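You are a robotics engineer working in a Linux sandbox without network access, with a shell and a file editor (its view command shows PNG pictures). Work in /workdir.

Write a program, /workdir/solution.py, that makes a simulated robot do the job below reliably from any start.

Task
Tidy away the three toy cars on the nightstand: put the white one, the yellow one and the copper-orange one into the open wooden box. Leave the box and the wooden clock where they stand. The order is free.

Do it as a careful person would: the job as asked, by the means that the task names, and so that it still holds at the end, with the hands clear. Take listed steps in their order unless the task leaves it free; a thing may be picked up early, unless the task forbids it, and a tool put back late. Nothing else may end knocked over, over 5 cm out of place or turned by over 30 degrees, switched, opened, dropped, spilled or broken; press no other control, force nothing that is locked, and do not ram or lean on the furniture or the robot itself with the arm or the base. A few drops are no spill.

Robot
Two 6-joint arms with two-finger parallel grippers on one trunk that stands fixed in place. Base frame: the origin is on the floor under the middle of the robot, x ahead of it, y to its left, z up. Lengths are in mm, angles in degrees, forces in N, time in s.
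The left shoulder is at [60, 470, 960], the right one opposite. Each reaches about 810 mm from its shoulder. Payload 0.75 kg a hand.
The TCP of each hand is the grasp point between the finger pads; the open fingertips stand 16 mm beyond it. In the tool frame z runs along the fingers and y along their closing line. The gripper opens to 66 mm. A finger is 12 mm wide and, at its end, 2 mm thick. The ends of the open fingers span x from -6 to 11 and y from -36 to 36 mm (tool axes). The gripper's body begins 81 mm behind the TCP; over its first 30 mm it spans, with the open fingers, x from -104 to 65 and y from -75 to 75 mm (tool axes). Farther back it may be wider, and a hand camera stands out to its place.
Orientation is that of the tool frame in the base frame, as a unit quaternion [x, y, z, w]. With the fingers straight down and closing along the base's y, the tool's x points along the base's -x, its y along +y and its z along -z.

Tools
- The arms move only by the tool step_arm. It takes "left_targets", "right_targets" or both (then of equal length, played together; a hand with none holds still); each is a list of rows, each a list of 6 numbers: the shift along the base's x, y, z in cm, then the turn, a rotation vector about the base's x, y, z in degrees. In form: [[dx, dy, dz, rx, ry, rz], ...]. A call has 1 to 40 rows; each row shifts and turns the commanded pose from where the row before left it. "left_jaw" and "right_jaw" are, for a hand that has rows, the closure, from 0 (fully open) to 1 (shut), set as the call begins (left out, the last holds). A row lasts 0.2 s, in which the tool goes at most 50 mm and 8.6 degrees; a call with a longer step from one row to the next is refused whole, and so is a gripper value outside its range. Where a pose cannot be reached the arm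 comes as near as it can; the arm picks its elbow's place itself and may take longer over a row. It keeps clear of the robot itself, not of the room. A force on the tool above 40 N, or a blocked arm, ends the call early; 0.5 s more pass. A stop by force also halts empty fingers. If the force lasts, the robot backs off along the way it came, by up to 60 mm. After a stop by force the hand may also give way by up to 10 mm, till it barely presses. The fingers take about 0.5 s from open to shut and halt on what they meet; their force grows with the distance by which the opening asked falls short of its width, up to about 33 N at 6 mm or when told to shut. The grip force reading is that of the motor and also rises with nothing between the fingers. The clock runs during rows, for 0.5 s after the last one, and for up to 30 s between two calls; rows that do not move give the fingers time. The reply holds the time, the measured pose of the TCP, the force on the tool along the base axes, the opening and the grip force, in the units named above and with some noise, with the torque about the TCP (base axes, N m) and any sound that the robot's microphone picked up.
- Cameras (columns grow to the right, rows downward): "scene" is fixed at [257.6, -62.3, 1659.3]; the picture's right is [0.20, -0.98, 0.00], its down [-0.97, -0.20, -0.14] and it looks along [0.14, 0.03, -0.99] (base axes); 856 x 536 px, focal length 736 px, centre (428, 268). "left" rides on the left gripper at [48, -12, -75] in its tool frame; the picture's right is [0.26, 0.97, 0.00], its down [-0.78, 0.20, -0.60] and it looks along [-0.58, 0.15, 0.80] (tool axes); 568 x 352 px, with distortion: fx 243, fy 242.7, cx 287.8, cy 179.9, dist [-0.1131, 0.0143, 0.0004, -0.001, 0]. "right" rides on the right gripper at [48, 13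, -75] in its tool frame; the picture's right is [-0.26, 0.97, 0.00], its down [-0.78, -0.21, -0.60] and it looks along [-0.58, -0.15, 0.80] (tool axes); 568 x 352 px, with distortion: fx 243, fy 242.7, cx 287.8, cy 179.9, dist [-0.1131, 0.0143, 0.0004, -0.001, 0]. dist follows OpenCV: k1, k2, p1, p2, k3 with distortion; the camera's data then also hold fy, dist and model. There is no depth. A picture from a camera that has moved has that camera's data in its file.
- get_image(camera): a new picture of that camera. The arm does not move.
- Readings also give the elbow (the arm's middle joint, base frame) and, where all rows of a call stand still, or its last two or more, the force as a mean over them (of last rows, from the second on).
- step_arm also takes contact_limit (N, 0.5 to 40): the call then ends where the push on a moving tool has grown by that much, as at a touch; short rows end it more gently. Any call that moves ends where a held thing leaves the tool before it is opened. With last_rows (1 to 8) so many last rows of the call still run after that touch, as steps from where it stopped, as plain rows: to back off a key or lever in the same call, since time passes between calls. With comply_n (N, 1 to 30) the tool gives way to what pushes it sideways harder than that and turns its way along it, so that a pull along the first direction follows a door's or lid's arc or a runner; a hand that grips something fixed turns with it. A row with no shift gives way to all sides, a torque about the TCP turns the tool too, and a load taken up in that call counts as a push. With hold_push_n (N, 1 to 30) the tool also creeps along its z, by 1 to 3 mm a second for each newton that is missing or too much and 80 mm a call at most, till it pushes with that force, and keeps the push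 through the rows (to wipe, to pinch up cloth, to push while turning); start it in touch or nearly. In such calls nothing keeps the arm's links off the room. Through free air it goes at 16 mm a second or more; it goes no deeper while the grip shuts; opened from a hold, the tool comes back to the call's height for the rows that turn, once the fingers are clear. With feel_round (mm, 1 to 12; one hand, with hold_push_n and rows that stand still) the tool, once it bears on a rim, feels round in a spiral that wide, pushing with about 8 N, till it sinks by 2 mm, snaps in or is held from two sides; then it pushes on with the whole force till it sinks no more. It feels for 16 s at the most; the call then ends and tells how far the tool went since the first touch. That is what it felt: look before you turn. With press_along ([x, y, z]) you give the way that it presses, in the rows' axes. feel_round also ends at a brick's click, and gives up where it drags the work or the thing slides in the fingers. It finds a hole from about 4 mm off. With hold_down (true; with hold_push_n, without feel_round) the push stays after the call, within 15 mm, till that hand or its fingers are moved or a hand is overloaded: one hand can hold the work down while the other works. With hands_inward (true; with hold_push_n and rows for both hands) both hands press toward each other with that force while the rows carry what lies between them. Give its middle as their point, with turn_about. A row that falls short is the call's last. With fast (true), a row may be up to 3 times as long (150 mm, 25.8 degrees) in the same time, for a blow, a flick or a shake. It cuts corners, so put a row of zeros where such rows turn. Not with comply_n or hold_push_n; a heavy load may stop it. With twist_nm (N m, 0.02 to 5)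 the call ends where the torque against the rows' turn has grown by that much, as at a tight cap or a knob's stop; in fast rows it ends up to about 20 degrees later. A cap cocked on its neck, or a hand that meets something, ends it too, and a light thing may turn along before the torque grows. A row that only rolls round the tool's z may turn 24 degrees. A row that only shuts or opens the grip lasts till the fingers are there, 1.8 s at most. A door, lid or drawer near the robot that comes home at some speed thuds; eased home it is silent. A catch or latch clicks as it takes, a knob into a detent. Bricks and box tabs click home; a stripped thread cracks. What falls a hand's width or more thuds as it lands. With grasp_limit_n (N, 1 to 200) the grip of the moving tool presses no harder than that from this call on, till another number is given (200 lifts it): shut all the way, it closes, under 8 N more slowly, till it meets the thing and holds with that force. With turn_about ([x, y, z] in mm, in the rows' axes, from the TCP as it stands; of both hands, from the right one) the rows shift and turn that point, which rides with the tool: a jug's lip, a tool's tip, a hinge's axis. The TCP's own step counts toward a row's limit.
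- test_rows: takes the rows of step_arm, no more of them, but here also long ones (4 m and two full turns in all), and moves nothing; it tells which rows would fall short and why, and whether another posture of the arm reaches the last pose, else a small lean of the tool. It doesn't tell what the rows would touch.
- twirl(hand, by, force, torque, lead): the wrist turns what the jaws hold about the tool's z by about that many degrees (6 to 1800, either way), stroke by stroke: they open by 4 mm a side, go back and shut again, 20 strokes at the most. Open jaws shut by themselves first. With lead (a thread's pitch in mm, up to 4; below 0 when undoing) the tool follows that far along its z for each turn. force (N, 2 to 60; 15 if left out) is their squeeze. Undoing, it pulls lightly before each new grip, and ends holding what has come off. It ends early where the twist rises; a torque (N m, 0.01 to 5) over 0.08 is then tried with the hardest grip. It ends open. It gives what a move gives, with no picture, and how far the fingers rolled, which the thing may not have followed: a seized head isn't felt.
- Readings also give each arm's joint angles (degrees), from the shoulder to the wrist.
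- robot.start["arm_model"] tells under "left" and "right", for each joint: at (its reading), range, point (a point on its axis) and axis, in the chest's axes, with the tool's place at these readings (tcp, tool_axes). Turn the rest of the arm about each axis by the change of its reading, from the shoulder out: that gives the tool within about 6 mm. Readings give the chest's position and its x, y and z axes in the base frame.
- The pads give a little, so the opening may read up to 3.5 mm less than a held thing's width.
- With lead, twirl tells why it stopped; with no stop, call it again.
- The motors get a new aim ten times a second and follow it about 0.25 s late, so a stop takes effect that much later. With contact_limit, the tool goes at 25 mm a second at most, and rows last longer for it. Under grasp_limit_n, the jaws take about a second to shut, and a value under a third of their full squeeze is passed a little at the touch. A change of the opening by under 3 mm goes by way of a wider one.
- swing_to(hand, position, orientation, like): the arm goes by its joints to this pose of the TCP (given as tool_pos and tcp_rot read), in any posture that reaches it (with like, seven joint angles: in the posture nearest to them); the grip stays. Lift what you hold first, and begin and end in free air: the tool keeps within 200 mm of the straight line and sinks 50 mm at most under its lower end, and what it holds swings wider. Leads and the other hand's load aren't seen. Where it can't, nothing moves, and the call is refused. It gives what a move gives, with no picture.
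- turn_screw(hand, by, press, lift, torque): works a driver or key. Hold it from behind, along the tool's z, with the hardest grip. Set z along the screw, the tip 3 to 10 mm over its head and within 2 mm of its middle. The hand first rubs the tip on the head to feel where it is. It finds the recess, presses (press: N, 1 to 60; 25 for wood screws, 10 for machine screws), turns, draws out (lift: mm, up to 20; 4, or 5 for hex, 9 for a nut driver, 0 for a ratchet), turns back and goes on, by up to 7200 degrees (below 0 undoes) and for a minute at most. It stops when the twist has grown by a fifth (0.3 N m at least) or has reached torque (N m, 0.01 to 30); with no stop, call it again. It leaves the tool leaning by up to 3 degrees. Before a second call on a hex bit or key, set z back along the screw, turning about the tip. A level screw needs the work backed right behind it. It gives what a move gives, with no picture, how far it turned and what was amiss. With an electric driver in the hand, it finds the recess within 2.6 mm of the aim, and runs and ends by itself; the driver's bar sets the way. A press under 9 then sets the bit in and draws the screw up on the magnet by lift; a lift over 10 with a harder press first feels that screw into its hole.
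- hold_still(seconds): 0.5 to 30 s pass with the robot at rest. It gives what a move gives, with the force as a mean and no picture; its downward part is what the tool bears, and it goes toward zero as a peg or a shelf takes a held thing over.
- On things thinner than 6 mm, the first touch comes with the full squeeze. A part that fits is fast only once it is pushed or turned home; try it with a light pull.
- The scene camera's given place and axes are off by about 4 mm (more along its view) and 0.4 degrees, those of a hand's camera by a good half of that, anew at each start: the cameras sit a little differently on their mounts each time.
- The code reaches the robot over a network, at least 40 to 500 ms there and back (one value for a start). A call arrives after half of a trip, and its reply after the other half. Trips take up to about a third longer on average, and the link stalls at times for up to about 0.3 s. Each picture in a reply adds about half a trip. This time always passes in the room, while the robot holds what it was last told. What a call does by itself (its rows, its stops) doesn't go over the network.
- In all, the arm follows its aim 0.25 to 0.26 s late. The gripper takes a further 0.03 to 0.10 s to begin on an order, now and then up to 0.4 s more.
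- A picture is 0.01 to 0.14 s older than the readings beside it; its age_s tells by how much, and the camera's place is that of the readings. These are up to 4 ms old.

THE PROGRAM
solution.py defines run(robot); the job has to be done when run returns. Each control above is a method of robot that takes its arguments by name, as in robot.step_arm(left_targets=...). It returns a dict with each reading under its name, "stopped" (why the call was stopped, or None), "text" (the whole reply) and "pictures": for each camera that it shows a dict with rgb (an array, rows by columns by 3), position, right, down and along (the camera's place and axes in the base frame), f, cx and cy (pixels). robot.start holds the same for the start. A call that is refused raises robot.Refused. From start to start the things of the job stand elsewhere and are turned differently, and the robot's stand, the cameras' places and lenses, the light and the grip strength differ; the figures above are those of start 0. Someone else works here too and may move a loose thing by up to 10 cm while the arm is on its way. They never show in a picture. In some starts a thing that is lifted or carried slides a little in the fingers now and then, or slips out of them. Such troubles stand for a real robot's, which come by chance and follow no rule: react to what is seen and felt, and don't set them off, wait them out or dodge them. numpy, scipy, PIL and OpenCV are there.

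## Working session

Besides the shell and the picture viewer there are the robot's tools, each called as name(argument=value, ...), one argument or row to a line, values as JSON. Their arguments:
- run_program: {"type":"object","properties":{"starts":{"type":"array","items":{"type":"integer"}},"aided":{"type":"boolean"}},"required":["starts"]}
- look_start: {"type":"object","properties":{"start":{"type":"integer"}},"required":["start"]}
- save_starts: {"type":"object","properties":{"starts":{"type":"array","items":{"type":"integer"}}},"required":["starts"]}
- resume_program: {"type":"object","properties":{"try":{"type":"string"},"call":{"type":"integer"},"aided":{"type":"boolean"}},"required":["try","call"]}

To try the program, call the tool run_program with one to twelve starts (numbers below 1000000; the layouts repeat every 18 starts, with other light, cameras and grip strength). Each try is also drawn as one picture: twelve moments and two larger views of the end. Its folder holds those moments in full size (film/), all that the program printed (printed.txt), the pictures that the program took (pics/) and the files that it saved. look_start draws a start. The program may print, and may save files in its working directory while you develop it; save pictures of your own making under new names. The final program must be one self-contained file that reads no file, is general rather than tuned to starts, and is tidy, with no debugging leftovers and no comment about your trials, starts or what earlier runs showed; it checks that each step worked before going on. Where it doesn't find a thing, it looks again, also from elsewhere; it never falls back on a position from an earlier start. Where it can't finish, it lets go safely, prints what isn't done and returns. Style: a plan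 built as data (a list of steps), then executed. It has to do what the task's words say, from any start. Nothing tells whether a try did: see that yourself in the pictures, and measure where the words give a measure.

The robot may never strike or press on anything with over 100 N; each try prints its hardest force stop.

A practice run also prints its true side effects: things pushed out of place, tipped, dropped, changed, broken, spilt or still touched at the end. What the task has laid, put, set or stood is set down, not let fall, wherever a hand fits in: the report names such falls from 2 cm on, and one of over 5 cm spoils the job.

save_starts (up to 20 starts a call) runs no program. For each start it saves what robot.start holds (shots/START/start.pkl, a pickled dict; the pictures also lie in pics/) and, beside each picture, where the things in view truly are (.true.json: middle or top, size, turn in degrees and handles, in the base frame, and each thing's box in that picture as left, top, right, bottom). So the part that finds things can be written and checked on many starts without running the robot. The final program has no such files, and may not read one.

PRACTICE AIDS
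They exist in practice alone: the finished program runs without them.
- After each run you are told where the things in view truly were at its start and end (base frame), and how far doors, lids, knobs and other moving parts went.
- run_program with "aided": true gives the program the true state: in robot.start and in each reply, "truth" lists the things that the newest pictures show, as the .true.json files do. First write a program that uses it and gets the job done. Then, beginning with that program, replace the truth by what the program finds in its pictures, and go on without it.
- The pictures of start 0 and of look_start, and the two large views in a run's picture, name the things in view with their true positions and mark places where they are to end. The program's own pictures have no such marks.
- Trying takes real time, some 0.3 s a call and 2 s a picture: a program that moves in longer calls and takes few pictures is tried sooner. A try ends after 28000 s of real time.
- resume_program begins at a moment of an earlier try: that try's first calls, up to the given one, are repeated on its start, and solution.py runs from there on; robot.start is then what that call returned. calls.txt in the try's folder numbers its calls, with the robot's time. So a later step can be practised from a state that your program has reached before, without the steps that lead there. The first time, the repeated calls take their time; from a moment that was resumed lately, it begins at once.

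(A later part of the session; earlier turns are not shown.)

```bash
cd /workdir && ls . dev && cat dev/build.sh dev/hook.py dev/lib.py dev/common.py dev/pics.py dev/tplan.py dev/tscene.py dev/lag.py; ls -d runs/* tries/* 2>/dev/null
```

```text
.:
dev
parts
pics
runs
shots
solution.py
start0

dev:
a1.py
a2.py
a3.py
a4.py
a5.py
a6.py
build.sh
carfit.py
cols.py
common.py
exp2.py
exphead.py
feas.py
fing.py
hook.py
kin.py
lag.py
lampfit.py
lampfit2.py
lib.py
m0.png
m1.png
m2.png
o.py
out
pics.py
sheet.py
summ.py
tplan.py
tscene.py
z.png
#!/bin/bash
# build.sh [dev]: concatenate the parts; with "dev" the logging hook is appended
cd /workdir; python - "$@" <<'PY'
import glob,sys
s='\n\n\n'.join(open(f).read().strip('\n') for f in sorted(glob.glob('parts/p*.py')))+'\n'
for extra in sys.argv[1:]: s+=open('dev/'+('hook' if extra=='dev' else extra)+'.py').read()
open('solution.py','w').write(s); compile(s,'solution.py','exec'); print(len(s.splitlines()),'lines')
PY


# ======== DEV ONLY ========
import pickle as _pk, time as _tm, traceback as _tb
cv2.setNumThreads(1)
_LOG = []; _OUT = []; _T0 = _tm.time(); _STATE = {'n': 0, 't': 0, 'truth': None}
def _p(*a):
    _OUT.append(f"[{_STATE['n']:3d} {_STATE['t']:5.0f}s {_tm.time()-_T0:4.0f}r] " + ' '.join(str(x) for x in a))
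def _f(P):
    return 'None' if P is None else f"({P[0,3]:.0f},{P[1,3]:.0f},{P[2,3]:.0f}|{yaw_of(P):.0f})"
def _err(P, key):
    T = [t for t in (_STATE['truth'] or []) if key in t['name']]
    if not T or P is None: return ''
    t = min(T, key=lambda t: np.hypot(*(P[:2, 3] - t['centre'][:2])))
    return f"err({P[0,3]-t['centre'][0]:.0f},{P[1,3]-t['centre'][1]:.0f}|{wrap(yaw_of(P)-t['yaw']-90*(key=='clock'),180):.0f})"
class _Robot:
    def __init__(s, r):
        s.r = r; s.start = r.start; s.Refused = r.Refused; _LOG.append(('start', {}, r.start)); _STATE['truth'] = r.start.get('truth')
    def __getattr__(s, name):
        def call(**kw):
            rep = getattr(s.r, name)(**kw); _STATE['n'] += 1; _STATE['t'] = rep.get('t', _STATE['t'])
            if name == 'get_image': _STATE['truth'] = rep.get('truth')
            job = _STATE.get('job')
            extra = {}
            if name == 'get_image' and job is not None:
                extra = dict(step=_STATE.get('step'), world=None if job.world is None else _pk.loads(_pk.dumps(vars(job.world))),
                             hands={n: dict(tool=h.tool, gap=h.gap, car=h.car, load=h.load, joints=h.joints) for n, h in job.hands.items()})
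            _LOG.append((name, dict(kw, **extra), rep))
            if rep.get('stopped'): _p('STOPPED', rep['stopped'])
            if 'sound' in rep.get('text', '').lower(): _p('SOUND', [l for l in rep['text'].split('\n') if 'sound' in l.lower()])
            return rep
        return call
def _wrap(owner, name, after):
    g = globals(); fn = g[name] if owner is None else getattr(owner, name)
    def w(*a, **k):
        t = _tm.time(); r = fn(*a, **k); after(r, a, k, _tm.time() - t); return r
    w.__name__ = name
    if owner is None: g[name] = w
    else: setattr(owner, name, w)
def _clr(sp, q, gap, load=None):
    m, r = sp.arm.balls(q, gap)
    if load is not None: m = np.concatenate([m, place(sp.arm.tool(q) @ load, CAR_BALLS[:, :3])], -2); r = np.r_[r, [14] * 4]
    D = [(f(local(P, m)) - r).min() for P, f, _ in sp.obstacles]
    if sp.world.box is None: D.insert(1, 999)
    return f"L{D[0]:.0f} B{D[1]:.0f} K{D[3]:.0f} C{min(D[6:-5]+[999]):.0f} o{min([D[2]]+D[4:6]+D[-5:]):.0f} J{joint_room(q).min():.0f}"
_wrap(None, 'find_room', lambda r, a, k, t: _p(f' room {_f(r[0].lamp)} {_err(r[0].lamp,"pend")} {r[1]:.2f} stand {_f(r[0].stand)} {r[2]:.2f}'))
_wrap(None, 'find_box', lambda r, a, k, t: _p(f' box {_f(r[0])} {_err(r[0],"box")} {r[1]:.2f}'))
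_wrap(None, 'find_clock', lambda r, a, k, t: _p(f' clock {_f(r[0])} {_err(r[0],"clock")} {r[1]:.2f}'))
_wrap(None, 'find_car', lambda r, a, k, t: _p(f' car {a[2]} {_f(r[0])} up{r[0][2,2]:.0f} {_err(r[0],"toy")} {r[1]:.2f}'))
_wrap(Job, 'sight', lambda r, a, k, t: _p(f' sighted {_f(a[0].world.cars[a[2]])} {_err(a[0].world.cars[a[2]],"toy")} in tool', local(a[1].tool, a[0].world.cars[a[2]][:3, 3]).round(1)))
_wrap(Job, 'sight_box', lambda r, a, k, t: _p(f' sighted box {_f(a[0].world.box)} {_err(a[0].world.box,"box")}'))
_wrap(Space, 'route', lambda r, a, k, t: _p(f' route {a[0].arm.name[0]} {"ok" if r[1] else "BAD"} {_clr(a[0], r[0], a[3], a[4])} peak {a[0].risk(r[0], *a[3:]).max():.2f} to {a[0].arm.tool(r[0][-1])[:3,3].round()}'))
_wrap(Hand, 'follow', lambda r, a, k, t: _p('   off', (a[0].tool - a[0].arm.tool(a[1][-1]))[:3, 3].round(1), (a[0].joints - a[1][-1]).round(1), 'gap', a[0].gap))
def _touch(r, a, k, t):
    n = a[0].name; z = []
    for name, kw, rep in _LOG[::-1]:
        if name != 'step_arm' or len(kw[n + '_targets']) != 1: break
        z.append((np.dot(rep[n + '_tool_pos'], a[1]), rep[n + '_force'][2]))
    z = np.array(z[::-1]); _p('   touch', r, 'z', a[0].tool[2, 3], 'steps', np.diff(z[:, 0]).round(1), 'Fz', z[:, 1].round(0))
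_wrap(Hand, 'touch', _touch)
_wrap(Hand, 'set_gap', lambda r, a, k, t: _p('   gap', a[1], '->', a[0].gap))
_wrap(None, 'choose_move', lambda r, a, k, t: _p('MOVE', r and f'{r.car} {r.hand} cost {r.cost:.2f} tilt {r.tilt:.0f}->{r.rest.tilts:.0f} grip {_f(r.grip)} rest {_f(r.rest.spots)}'))
def execute(job, plan):
    _STATE['job'] = job
    for action, *arguments in plan:
        _STATE['step'] = action.__name__
        _p(action.__name__, *[f'gripz {x.grip[2,3]:.1f} restz {x.rest.tools[2,3]:.1f}' for x in arguments if isinstance(x, Move) and action.__name__ in ('grip', 'set_down')])
        action(job, *arguments)
_print = print
def print(*a):
    _p('PRINT', *a); _print(*a)
_run = run
def run(robot):
    np.set_printoptions(suppress=True, linewidth=200)
    try:
        _run(_Robot(robot))
    except Exception:
        _p(_tb.format_exc()); _print(_tb.format_exc()[-1500:])
    finally:
        _p('end'); open('trace.txt', 'w').write('\n'.join(_OUT) + '\n'); _pk.dump(_LOG, open('log.pkl', 'wb'))
import glob,sys,time
for _f in sorted(glob.glob('/workdir/parts/p*.py')): exec(compile(open(_f).read(),_f,'exec'))
from common import load,save,pickle
def draw(im,view,pose,strokes,col,k=1):
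    U=(view.pixels(place(pose,strokes.reshape(-1,3))).reshape(-1,2,2)+.5)*k-.5
    for a,b in (U*16).astype(int): cv2.line(im,tuple(a.tolist()),tuple(b.tolist()),col,1,cv2.LINE_AA,4)
import json,pickle,numpy as np,cv2
def load(s):
    d=pickle.load(open(f'/workdir/shots/{s}/start.pkl','rb'))
    T={}
    for c in ('scene','left','right'):
        for t in json.load(open(f'/workdir/shots/{s}/pics/000_{c}.true.json'))['things']:
            T.setdefault((t['name'],tuple(t['centre'])),t)
    return d,list(T.values())
def proj(p,X):
    X=np.asarray(X,float)-p['position']
    x,y,z=X@p['right'],X@p['down'],X@p['along']
    x=x/z;y=y/z
    if 'dist' in p:
        k1,k2,p1,p2,k3=p['dist']; r2=x*x+y*y; g=1+k1*r2+k2*r2*r2+k3*r2**3
        x,y=x*g+2*p1*x*y+p2*(r2+2*x*x),y*g+p1*(r2+2*y*y)+2*p2*x*y
    return np.stack([p['f']*x+p['cx'],p.get('fy',p['f'])*y+p['cy']],-1)
def ortho(p,z,x0,x1,y0,y1,res=1.0):
    xs=np.arange(x1,x0,-res); ys=np.arange(y1,y0,-res)
    X,Y=np.meshgrid(xs,ys,indexing='ij')
    uv=proj(p,np.stack([X,Y,np.full_like(X,z)],-1)).astype(np.float32)
    return cv2.remap(p['rgb'],uv[...,0],uv[...,1],cv2.INTER_LINEAR)
def save(name,im): cv2.imwrite('/workdir/dev/'+name,np.ascontiguousarray(im[...,::-1]))
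# pics.py RUN [indices]: sheet of the pictures taken
from lib import *
def runlog(r): return pickle.load(open(glob.glob(f'/workdir/runs/{int(r):03d}_*/log.pkl')[0],'rb'))
if __name__=='__main__':
    log=runlog(sys.argv[1]); want=[int(a) for a in sys.argv[2:]]; ims=[]; last=None
    for i,(n,kw,r) in enumerate(log):
        if n!='get_image': continue
        K=[(t['centre'][:2],t['yaw']) for t in r.get('truth',[]) if 'clock' in t['name']]
        if not want:
            print(i,kw['camera'],kw.get('step'),K if K!=last else '',end='; '); last=K or last
        if i in want:
            im=r['pictures'][kw['camera']]['rgb']
            if kw['camera']=='scene':
                v=View(r['pictures']['scene']); u=v.pixels(kw['world']['stand'][:3,3]).astype(int); x=int(np.clip(u[0]-284,0,856-568)); y=int(np.clip(u[1]-176,0,536-352)); im=im[y:y+352,x:x+568]
            im=im.copy(); cv2.putText(im,f"{i} {kw['camera']} {kw.get('step')}",(5,15),0,.5,(0,255,0)); ims.append(im)
    if ims:
        while len(ims)%3: ims.append(ims[0]*0)
        save('z.png',np.vstack([np.hstack(ims[i:i+3]) for i in range(0,len(ims),3)]))
from lib import *
CLK={0:(666,-320),1:(616,-400),6:(666,-330),9:(680,90)}
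def J(d,h): return np.delete(d[h+'_joint angles'],2)*([-1,1,1,-1,1,-1] if h=='left' else 1)
def true_world(s):
    d,T=load(s); g=lambda n:[t for t in T if n in t['name']]
    L=g('pend')[0]; B=g('box')[0]; K=g('clock'); K=K[0]['centre'] if K else [*CLK[s%18],791]
    St=standing(*L['centre'][:2],TOP,L['yaw']+90)@shift(-10,-49)
    w=World(standing(*L['centre'][:2],0,0),St,standing(*B['centre'][:2],TOP,B['yaw']),standing(*K[:2],TOP+100,L['yaw']+90))
    w.cars={f'c{i}':standing(*c['centre'][:2],TOP+10,c['yaw']) for i,c in enumerate(g('toy'))}
    return d,w
def clr(sp,q,gap,load=None):
    m,r=sp.arm.balls(q,gap)
    if load is not None: m=np.concatenate([m,place(sp.arm.tool(q)@load,CAR_BALLS[:,:3])],-2); r=np.r_[r,[14]*4]
    D=[(f(local(P,m))-r).min() for P,f,_ in sp.obstacles]
    return f"L{D[0]:.0f} B{D[1]:.0f} K{D[3]:.0f} C{min(D[6:-5]+[999]):.0f} o{min([D[2]]+D[4:6]+D[-5:]):.0f} J{joint_room(q).min():.0f}"
def one(s):
    d,w=true_world(s); arms={h:Arm(h,d) for h in('left','right')}; out=[f'=== {s} box {w.box[:2,3]} {yaw_of(w.box):.0f}']
    park={'left':np.array([0,-35,125,0,88,0.]),'right':np.array([-30,-35,125,0,88,0.])}
    oth={'left':'right','right':'left'}
    S=lambda h,wo=None:Space(w,arms[h],arms[oth[h]].bulk(park[oth[h]]),wo)
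    for it in range(7):
        todo=[n for n,c in w.cars.items() if not w.in_box(c[:3,3])]
        if not todo: break
        t0=time.time()
        inb={h:box_rests(S(h)) for h in arms}; t1=time.time()
        later=Rests(*[np.concatenate(x) for x in zip(*[vars(r).values() for r in inb.values()])])
        if len(later.costs)==0: out.append('  STUCK'); break
        ex=crowding(later.spots,later,len(todo)-1)+0*later.costs; nl=len(inb['left'].costs)
        inb['left'].costs+=ex[:nl]; inb['right'].costs+=ex[nl:]
        G={(n,h):grips(S(h,n),w.cars[n]) for n in todo for h in arms}
        def moves(R,tag):
            for (n,h),(gt,gc) in G.items():
                if not len(R[h].costs): continue
                tot=gc.min(1)[:,None]+R[h].costs_after(TILTS); i,j=np.unravel_index(tot.argmin(),tot.shape)
                yield tot.min(),n,h,i,gt[i,gc[i].argmin()],R[h][j],tag
        mv=list(moves(inb,'BOX')); m=min(mv,key=lambda m:m[0]); t2=time.time()
        floor=min(r.costs.min(initial=99) for r in inb.values())
        if m[0]>floor+.35:
            mv+=list(moves(relay_rests({h:S(h) for h in arms},inb),'rel')); m=min(mv,key=lambda m:m[0])
        t3=time.time(); cost,n,h,ti,grip,rest,tag=m
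        if not np.isfinite(cost): out.append('  STUCK'); break
        a=arms[h]; sp=S(h,n); load=load_at(TILTS[ti])
        ang=lambda T,c:np.round((np.degrees(np.arcsin(T[2,0]/np.hypot(T[2,0],T[2,2]))),np.degrees(np.arcsin(T[2,1])),wrap(np.degrees(np.arctan2(T[1,1],T[0,1]))-90-yaw_of(c),180))).astype(int)
        car2=rest.spots
        o=f"  {n}{w.cars[n][:2,3].round().astype(int)} {h[0]} {tag} {cost:.2f}/{floor:.2f} {ang(grip,w.cars[n])}->{ang(rest.tools,car2)[:2]} at {(local(w.box,car2[:3,3]) if tag=='BOX' else car2[:3,3])[:2].round().astype(int)} {wrap(yaw_of(car2)-yaw_of(w.box),180):.0f}"
        o+=' |grip '+clr(sp,a.joints(grip@shift(0,0,-np.arange(0,61,10.))),PICK_GAP)
        o+=' |rest '+clr(sp,a.joints(shift(0,0,np.array([0,12.]))@rest.tools),REST_GAP,load)
        if ROUTES:
          for tag,q0,q1,gap,ld,spp,lg in(('carry',a.joints(shift(0,0,25)@grip),a.joints(rest.hovers),28,load,sp,False),('down',a.joints(rest.hovers),a.joints(shift(0,0,18)@rest.tools),28,load,sp,True)):
            p=spp.route(q0,q1,gap,ld,lg)
            o+=f' |{tag} '+('NONE' if p is None else clr(spp,p,gap,ld)+f' {spp.risk(p,gap,ld,lg).max():.2f}')
        out.append(o+(f" t {t1-t0:.0f} {t2-t1:.0f} {t3-t2:.0f} {time.time()-t3:.0f}"))
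        w.cars[n]=car2
    return '\n'.join(out)
ROUTES='-r' in sys.argv
if __name__=='__main__':
    from multiprocessing import Pool
    for o in Pool(2).imap(one,[int(a) for a in sys.argv[1:] if a!='-r'] or range(18)): print(o,flush=True)
from lib import *
import os
def J(d,h): return np.delete(d[h+'_joint angles'],2)*([-1,1,1,-1,1,-1] if h=='left' else 1)
def one(s):
    d,T=load(s); v=View(d['pictures']['scene']); g=lambda n:[t for t in T if n in t['name']]
    for h in('left','right'): v.cover_balls(*Arm(h,d).balls(J(d,h),66))
    t0=time.time(); w,ls,ss=find_room(v); L=g('pend')[0]; t1=time.time()
    St=standing(*L['centre'][:2],0,L['yaw']+90)@shift(-10,-49)
    e=lambda P,c,yaw,per:f"{np.hypot(*(P[:2,3]-c[:2])):3.0f}/{wrap(yaw_of(P)-yaw,per):4.0f}"
    out=f"{s:3d} lamp {ls:.2f} {e(w.lamp,L['centre'],L['yaw']+85.7,20)} stand {ss:.2f} {e(w.stand,St[:3,3],yaw_of(St),360)}"
    cover_lamp(v,w.lamp); v.wood=wood_colour(v,w); b,sc=find_box(v,w); B=g('box')[0]; out+=f" box {sc:.2f} {e(b,B['centre'],B['yaw'],180)}"; w.box=b; v.wood=wood_colour(v,w)
    k,sc=find_clock(v,w); K=g('clock'); out+=f" clock {sc:.2f} "+(e(k,K[0]['centre'],K[0]['yaw']+90,180) if K else str(local(w.stand,k[:3,3])[:2].round().astype(int)))
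    t2=time.time(); im=d['pictures']['scene']['rgb'].copy()
    if sc>.3: v.cover(place(k,CLOCK_CORNERS))
    for n in PAINTS:
        c,sc=find_car(v,w,n,w.on_stand(5,0)); C=min(g('toy'),key=lambda t:np.hypot(*(c[:2,3]-t['centre'][:2])))
        out+=f" {n[0]} {sc:.2f} {e(c,C['centre'],C['yaw'],360)}"; draw(im,v,c,strokes_along(rectangle(CAR+3,0),99),(255,0,0))
    im[v.clear==0]//=2
    draw(im,v,w.stand,strokes_along(rectangle(STAND,0),99),(0,255,0));draw(im,v,b,BOX_STROKES,(0,255,255));draw(im,v,k,block_strokes(CLOCK[:2],-100,100,99),(255,0,255))
    os.makedirs('/workdir/dev/out',exist_ok=True); save(f'out/{s}.png',im)
    return out+f" t {t1-t0:.0f} {t2-t1:.0f} {time.time()-t2:.0f}"
if __name__=='__main__':
    from multiprocessing import Pool
    cv2.setNumThreads(1)
    for o in Pool(2).imap(one,[int(a) for a in sys.argv[1:]] or range(36)): print(o,flush=True)
from pics import *
rows=[]
for R in sys.argv[1:]:
  log=runlog(R); st=log[0][2]
  for h in('left','right'):
    arm=Arm(h,st)
    def T(r):
        P=shift(*r[h+'_tool_pos']); P[:3,:3]=Rotation.from_quat(r[h+'_tcp_rot']).as_matrix(); return P
    C=T(st); q=arm.joints(C); d=np.zeros(6); pz=q.copy(); held=0
    for i,(n,kw,r) in enumerate(log):
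        if n!='step_arm' or h+'_targets' not in kw: continue
        if r['stopped']: break
        q0=q.copy()
        for row in kw[h+'_targets']:
            C=C.copy(); C[:3,3]+=np.array(row[:3])*10; C[:3,:3]=Rotation.from_rotvec(row[3:],degrees=True).as_matrix()@C[:3,:3]
            q=arm.joints(C); H=np.array([.25,.9,.45,.15,.2,.1]); pz=np.clip(pz,q-H,q+H)
        d=(q-pz)/H; qr=arm.joints(T(r))
        if len(kw[h+'_targets'])>1 and h+'_jaw' not in kw: rows.append((int(R),h=='left',i,qr,qr-q,d,arm,C.copy(),T(r)))
np.set_printoptions(precision=2,suppress=True,linewidth=200)
for key in sorted(set(r[:2] for r in rows)):
    S=[r for r in rows if r[:2]==key]; Q=np.array([r[3] for r in S]); E=np.array([r[4] for r in S]); D=np.array([r[5] for r in S]); arm=S[0][6]
    if len(S)<15: continue
    F,Tl=arm.links(Q); rad=lambda P:np.hypot(*(P[:,:2,3]-arm.shoulder[:2]).T)
    el=59.55*np.cos(np.radians(Q[:,1]))+300*np.sin(np.radians(Q[:,1])); w=rad(F); hm=rad(Tl@shift(0,0,-110))
    X=[w,(2*el+w+hm)/4,(w+hm)/2-el,Q[:,4],hm-w,Q[:,5]]
    # start offset: tool-frame rotation (3) and base shift (3)
    C=np.array([r[7] for r in S]); from scipy.optimize import least_squares
    def res(p,show=False):
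        R=np.eye(4); R[:3,:3]=Rotation.from_rotvec(p[3:],degrees=True).as_matrix(); E=Q-arm.joints(shift(*p[:3])@C@R); out=[]
        for j in range(6):
            x=X[j]/100; A=np.c_[x,D[:,j],x*D[:,j]] if j in(1,2) else np.c_[x,D[:,j]] if j==4 else D[:,[j]]
            c=np.linalg.lstsq(A,E[:,j],rcond=None)[0]; out.append((E[:,j]-A@c)*MM_PER_DEGREE[j])
            if show: print('  j',j,c,'rms',np.std(E[:,j]-A@c).round(2),'x range',x.min().round(1),x.max().round(1))
        return np.concatenate(out)
    p=least_squares(res,np.zeros(6),diff_step=1e-3,x_scale=1).x; print(key,len(S),p); res(p,True)
runs/002_start3
runs/003_start3
runs/004_start16
runs/004_start4
runs/006_start10
```

```bash
cd /workdir; ls runs/006_start10 runs/006_start10/* | head -60; head -150 runs/006_start10/trace.txt
```

```text
runs/006_start10/calls.txt
runs/006_start10/film.png
runs/006_start10/log.pkl
runs/006_start10/printed.txt
runs/006_start10/solution.py
runs/006_start10/trace.txt

runs/006_start10:
calls.txt
film
film.png
log.pkl
pics
printed.txt
solution.py
trace.txt

runs/006_start10/film:
00_0s.png
01_56s.png
02_81s.png
03_121s.png
04_149s.png
05_233s.png
06_305s.png
07_434s.png
08_519s.png
09_698s.png
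10_784s.png
11_834s.png

runs/006_start10/pics:
000_left.json
000_left.png
000_right.json
000_right.png
000_scene.json
000_scene.png
001_scene.json
001_scene.png
008_scene.json
008_scene.png
009_scene.json
009_scene.png
017_right.json
017_right.png
020_right.json
020_right.png
023_right.json
023_right.png
040_right.json
040_right.png
060_right.json
060_right.png
064_scene.json
064_scene.png
069_left.json
069_left.png
072_left.json
072_left.png
[  0     0s    0r] find_room
[  1     0s    9r]  room (475,-134,0|16) err(5,-4|-74) 0.18 stand (468,-188,691|0) 0.24
[  1     0s    9r] park
[  1     0s   10r]  route l ok L35 B999 K162 C999 o132 J13 peak 0.06 to [290. 386. 964.]
[  3    14s   25r]    off [0.1 2.7 6.7] [ 0.1 -1.  -0.4  0.6  0.8 -0. ] gap 66.1
[  3    14s   25r] park
[  3    14s   26r]  route r ok L1 B999 K76 C999 o80 J21 peak 1.27 to [ 304. -470.  964.]
[  5    21s   33r]    off [2.  2.3 2.9] [ 1.3  0.1 -0.6 -1.   0.4  1.7] gap 66.0
[  5    21s   33r] find_room
[  6    21s   42r]  room (474,-134,0|16) err(4,-4|-74) 0.19 stand (468,-188,691|0) 0.28
[  6    21s   42r] look
[  7    21s   49r]  box (349,-198,691|-0) err(5,-8|-0) 0.37
[  7    21s   50r]  clock (576,-382,791|0) err(6,-10|0) 0.51
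[  7    21s   55r]  car copper (461,33,701|-40) up1 err(4,-8|-2) 0.57
[  7    21s   61r]  car copper (460,32,701|139) up-1 err(3,-9|-3) 0.55
[  7    21s   64r]  car white (334,17,701|-108) up1 err(5,-7|0) 0.78
[  7    21s   68r]  car yellow (485,-295,701|40) up1 err(6,-11|4) 0.66
[  7    21s   74r] MOVE white right cost 0.23 tilt 0->3 grip (334,17,707|-108) rest (355,-255,711|-165)
[  7    21s   74r] reach
[  8    56s   95r]    gap 50.0 -> 49.9
[  8    56s   97r]  route r ok L51 B30 K130 C42 o59 J12 peak 0.01 to [334.  17. 767.]
[ 11    69s  109r]    off [-0.7 -1.4 -8. ] [-0.1  1.4 -1.2  0.3  0.9  0.5] gap 49.9
[ 11    69s  109r] close_in
[ 12    69s  114r]  car white (326,24,701|-107) up1 err(-3,-0|1) 0.77
[ 12    69s  115r]  sighted (326,23,703|-107) err(-3,-1|1) in tool [-5.2  9.  55.7]
[ 12    69s  116r]  route r ok L53 B61 K319 C12 o60 J8 peak 0.04 to [326.  23. 733.]
[ 13    75s  121r]    off [ 0.  -0.5  0.6] [-0.1 -0.3  0.6  0.2 -0.4  0. ] gap 49.9
[ 14    75s  126r]  car white (329,30,701|73) up1 err(0,6|1) 0.51
[ 14    75s  126r]  sighted (329,28,704|74) err(-0,4|2) in tool [-6.2 -1.  29.8]
[ 15    81s  130r]    off [-0.9 -0.6 -0.4] [ 0.1  0.1 -0.1 -0.1  0.3  0.1] gap 49.9
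[ 16    81s  134r]  car white (327,24,701|-107) up1 err(-2,-0|1) 0.74
[ 16    81s  135r]  sighted (327,23,702|-107) err(-2,-1|1) in tool [ 4.2 -0.6 31.7]
[ 16    81s  135r] grip gripz 708.0 restz 719.8
[ 17    86s  139r]    off [ 0.6 -0.3  0.6] [-0.  -0.  -0.1 -0.1  0.1 -0.5] gap 49.9
[ 23    91s  145r]    touch True z 710.1 steps [1.5 2.7 0.2 0.4 0. ] Fz [ 5.  5.  7.  9. 14.  6.]
[ 24    92s  147r]    gap 0.0 -> 26.7
[ 24    92s  147r] lift
[ 25    94s  150r]    off [ -3.3  -4.6 -14.3] [-0.1  1.5 -0.2  0.5  0.1 -0.1] gap 26.7
[ 25    94s  150r] carry
[ 25    94s  152r]  route r ok L52 B32 K140 C61 o42 J6 peak 0.74 to [ 355. -254.  805.]
[ 28   105s  166r]    off [-3.  -1.3 -1.7] [-0.8  0.5 -0.7  3.1  1.7 -3.2] gap 26.5
[ 28   105s  166r] aim_at_box
[ 29   105s  168r]  sighted box (343,-190,693|0) err(-1,-0|0)
[ 29   105s  174r]  route r ok L49 B33 K139 C106 o60 J18 peak 0.02 to [ 340. -247.  807.]
[ 30   113s  182r]    off [2.6 2.4 2.2] [ 0.2 -0.  -0.5 -0.4  0.1  0.6] gap 26.5
[ 30   113s  182r] set_down gripz 708.0 restz 722.4
[ 30   113s  184r]  route r ok L39 B20 K142 C87 o51 J5 peak 0.06 to [ 340. -247.  738.]
[ 32   121s  192r]    off [0.4 0.  0.8] [ 0.3 -0.1 -0.  -0.7  0.2  0.6] gap 26.5
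[ 41   128s  202r]    touch True z 720.3 steps [ 3.3  3.2  3.   2.3  1.8  1.2  1.3 -0.1] Fz [ 5.  5.  6.  7.  6. 10. 13. 18.  6.]
[ 41   128s  202r] let_go
[ 42   130s  207r]    gap 39.0 -> 39.1
[ 43   132s  209r]    off [-1.3 -1.4 -4.6] [ 0.   0.8 -0.2 -0.2  0.   0.2] gap 39.2
[ 43   132s  211r]  route r ok L38 B13 K139 C91 o45 J6 peak 0.14 to [ 340. -247.  807.]
[ 44   137s  216r]    off [1.3 1.8 1.5] [ 0.   0.  -0.5  0.3  0.4 -0.3] gap 39.2
[ 44   137s  216r] confirm
[ 45   137s  221r]  car white (342,-251,711|17) up1 err(-2,-1|-0) 0.77
[ 45   137s  222r]  sighted (342,-251,710|17) err(-2,-1|-0) in tool [-9.2  2.2 99.1]
[ 45   137s  222r] park
[ 45   137s  224r]  route r ok L55 B40 K147 C73 o64 J18 peak 0.01 to [ 304. -470.  964.]
[ 47   149s  235r]    off [2.9 1.9 2.2] [ 1.1  0.1 -0.5 -0.8 -0.1  1.3] gap 39.2
[ 47   149s  235r] look
[ 48   149s  239r]  box (349,-198,691|-0) err(5,-8|-0) 0.36
[ 48   149s  240r]  clock (576,-382,791|0) err(6,-10|0) 0.49
[ 48   149s  244r]  car copper (461,33,701|-40) up1 err(4,-8|-2) 0.57
[ 48   149s  250r]  car copper (460,32,701|140) up-1 err(3,-9|-2) 0.55
[ 48   149s  254r]  car white (348,-259,711|18) up1 err(4,-9|1) 0.76
[ 48   149s  258r]  car yellow (485,-295,701|40) up1 err(6,-11|4) 0.66
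[ 48   149s  264r] MOVE copper left cost 0.23 tilt 10->10 grip (460,34,708|140) rest (348,5,701|-20)
[ 48   149s  264r] reach
[ 49   175s  281r]    gap 50.0 -> 49.7
[ 49   175s  282r]  route l ok L86 B97 K290 C42 o111 J14 peak 0.00 to [452.  40. 767.]
[ 51   182s  288r]    off [-0.7  4.6 -4.8] [ 0.7 -0.2  1.4 -1.4 -1.   1.4] gap 49.7
[ 51   182s  288r] close_in
[ 52   182s  293r]  car copper (454,42,701|-35) up1 err(-3,1|3) 0.72
[ 52   182s  294r]  sighted (455,42,700|-35) err(-2,1|3) in tool [ 5.7  0.5 61.6]
[ 52   182s  296r]  route l ok L92 B83 K286 C12 o133 J11 peak 0.04 to [450.  45. 731.]
[ 53   189s  301r]    off [ 0.3  1.1 -0. ] [ 0.1 -0.1  0.2 -0.  -0.1  0.4] gap 49.7
[ 54   189s  307r]  car copper (456,44,701|-35) up1 err(-1,3|3) 0.66
[ 54   189s  308r]  sighted (456,44,700|-35) err(-1,3|3) in tool [-0.6  1.7 31.7]
[ 54   189s  308r] grip gripz 706.5 restz 707.8
[ 55   195s  312r]    off [-0.9 -0.5  0.1] [-0.2  0.1 -0.3  0.2  0.4 -0.3] gap 49.7
[ 60   198s  317r]    touch True z 711.5 steps [3.  0.7 0.5 0. ] Fz [ 7.  8.  9. 16.  3.]
[ 61   200s  320r]    gap 0.0 -> 26.7
[ 61   200s  320r] lift
[ 62   202s  323r]    off [ -2.3   2.5 -13.3] [-0.1  1.8 -1.1  0.3  0.7 -0.4] gap 26.7
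[ 62   202s  323r] carry
[ 62   202s  325r]  route l ok L79 B56 K271 C210 o68 J8 peak 0.62 to [337.   9. 767.]
[ 63   207s  332r]    off [ 1.8 -0.6  2.9] [-0.4 -0.1 -0.3  1.7  0.4 -1. ] gap 26.6
[ 63   207s  332r] set_down gripz 706.5 restz 707.8
[ 63   207s  335r]  route l ok L96 B45 K290 C192 o69 J15 peak 0.00 to [347.   5. 724.]
[ 64   210s  340r]    off [ 2.3 -1.7 10.6] [ 0.2 -1.5  0.8 -0.  -0.5 -0.4] gap 26.6
[ 65   212s  342r]    off [0.2 0.1 0.5] [ 0.1  0.  -0.2 -0.2  0.3  0.2] gap 26.6
[ 73   218s  352r]    touch True z 710.2 steps [2.1 1.7 2.3 4.6 0.1 0.2 0. ] Fz [ 7.  6.  6.  6.  6.  9. 12.  3.]
[ 73   218s  352r] let_go
[ 74   219s  354r]    gap 39.0 -> 38.2
[ 75   221s  356r]    off [ -4.4   5.9 -12.7] [-0.2  1.2  0.3  0.2  0.2 -0.2] gap 38.8
[ 75   221s  357r]  route l ok L100 B42 K291 C192 o68 J14 peak 0.00 to [337.   9. 767.]
[ 76   223s  359r]    off [ 3.5 -4.3  0.9] [ 0.2  0.5 -1.2 -0.3  0.   0.5] gap 38.8
[ 76   223s  359r] confirm
[ 77   223s  364r]  car copper (343,1,701|-22) up1 err(-5,2|2) 0.72
[ 77   223s  365r]  sighted (345,1,697|-21) err(-3,2|3) in tool [ 7.4 -1.6 70.8]
[ 77   223s  365r] park
[ 77   223s  366r]  route l ok L96 B58 K295 C45 o72 J21 peak 0.00 to [290. 386. 964.]
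[ 79   233s  374r]    off [ 0.6 -1.2  8.1] [-0.8 -1.  -0.8  0.7  0.9 -1.1] gap 38.8
[ 79   233s  374r] look
[ 80   233s  378r]  box (349,-197,691|-0) err(5,-7|-0) 0.36
[ 80   233s  379r]  clock (576,-382,791|0) err(6,-10|0) 0.49
[ 80   233s  382r]  car copper (352,-8,701|-24) up1 err(4,-7|-0) 0.62
[ 80   233s  385r]  car white (348,-259,711|18) up1 err(4,-9|1) 0.76
[ 80   233s  388r]  car yellow (485,-295,701|40) up1 err(6,-11|4) 0.66
[ 80   233s  394r] MOVE copper right cost 0.09 tilt 10->9 grip (351,-8,708|156) rest (350,-153,711|-3)
[ 80   233s  394r] reach
[ 81   253s  408r]    gap 50.0 -> 50.4
[ 81   253s  410r]  route r ok L65 B30 K143 C42 o62 J15 peak 0.00 to [341.  -3. 767.]
[ 84   265s  422r]    off [ 0.6 -0.7 -4.1] [ 0.   0.9 -0.8 -0.3  0.6  1. ] gap 50.4
[ 84   265s  422r] close_in
[ 85   265s  427r]  car copper (344,-1,701|-23) up1 err(-4,0|1) 0.74
[ 85   265s  427r]  sighted (345,-2,698|-23) err(-3,-1|1) in tool [ 9.4  4.2 64.2]
[ 85   265s  428r]  route r ok L67 B35 K284 C12 o71 J11 peak 0.03 to [340.   0. 728.]
[ 86   271s  432r]    off [-0.7 -2.4 -0.5] [-0.  -0.1  0.2 -0.1  0.4  0. ] gap 50.4
[ 87   272s  434r]    off [ 0.6  1.3 -1.1] [-0.  -0.   0.3  0.  -0.9  0.1] gap 50.4
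[ 88   272s  438r]  car copper (346,-2,701|-23) up1 err(-2,-1|1) 0.73
[ 88   272s  439r]  sighted (347,-2,700|-23) err(-1,-1|1) in tool [-2.3 -1.4 28.3]
[ 88   272s  439r] grip gripz 706.4 restz 719.1
[ 89   277s  442r]    off [-0.7  0.1  0.4] [ 0.1 -0.1  0.1 -0.1  0.  -0.1] gap 50.4
[ 95   281s  448r]    touch True z 709.7 steps [ 2.3  2.7  0.2  0.  -0. ] Fz [ 5.  7.  6. 10. 13.  5.]
[ 96   283s  450r]    gap 0.0 -> 26.8
[ 96   283s  450r] lift
[ 97   284s  452r]    off [-0.5 -3.8 -9.7] [-0.2  1.4 -0.8  0.2  0.7 -0.2] gap 26.8
[ 97   284s  452r] carry
[ 97   284s  454r]  route r ok L51 B30 K165 C93 o59 J5 peak 0.39 to [ 349. -153.  804.]
[ 99   292s  466r]    off [-1.2  1.9  9.1] [-0.5 -1.3 -0.4  5.4  1.3 -5.4] gap 26.8
[ 99   292s  466r] aim_at_box
[100   292s  469r]  sighted box (343,-192,690|1) err(-1,-2|1)
[100   292s  474r]  route r ok L43 B30 K165 C86 o68 J9 peak 0.02 to [ 342. -147.  803.]
[101   300s  484r]    off [-0.1  1.5  4.7] [-0.2 -0.7  0.2  1.6 -0.1 -1.7] gap 26.8
[101   300s  484r] set_down gripz 706.4 restz 717.9
[101   300s  485r]  route r ok L46 B23 K186 C64 o71 J10 peak 0.02 to [ 342. -147.  734.]
[102   304s  490r]    off [ 0.9 -1.5 -1.1] [-0.1  0.2 -0.1 -0.6  0.2  0.2] gap 26.8
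[108   309s  499r]    touch True z 722.3 steps [3.5 2.8 0.2 1.3 0.1] Fz [ 7.  6.  7. 10. 11.  3.]
[108   309s  499r] let_go
[109   311s  501r]    gap 39.0 -> 38.5
[110   313s  502r]    off [-1.7 -1.8 -5.8] [-0.1  0.8 -0.   0.5 -0.1 -0. ] gap 38.5
[110   313s  503r]  route r ok L50 B24 K180 C55 o64 J11 peak 0.02 to [ 342. -147.  803.]
[111   316s  506r]    off [0.6 2.7 1.7] [ 0.2  0.  -0.4 -0.2  0.2  0.3] gap 38.5
[111   316s  506r] confirm
[112   316s  510r]  car copper (312,-157,711|-158) up1 err(-33,-14|3) 0.42
[112   316s  514r]  car copper (312,-157,711|-158) up1 err(-33,-14|3) 0.42
[112   316s  519r]  car copper (310,-166,715|-150) up-0 err(-35,-23|11) 0.36
[112   316s  519r] PRINT Trouble: the copper car is not where it was seen.
```

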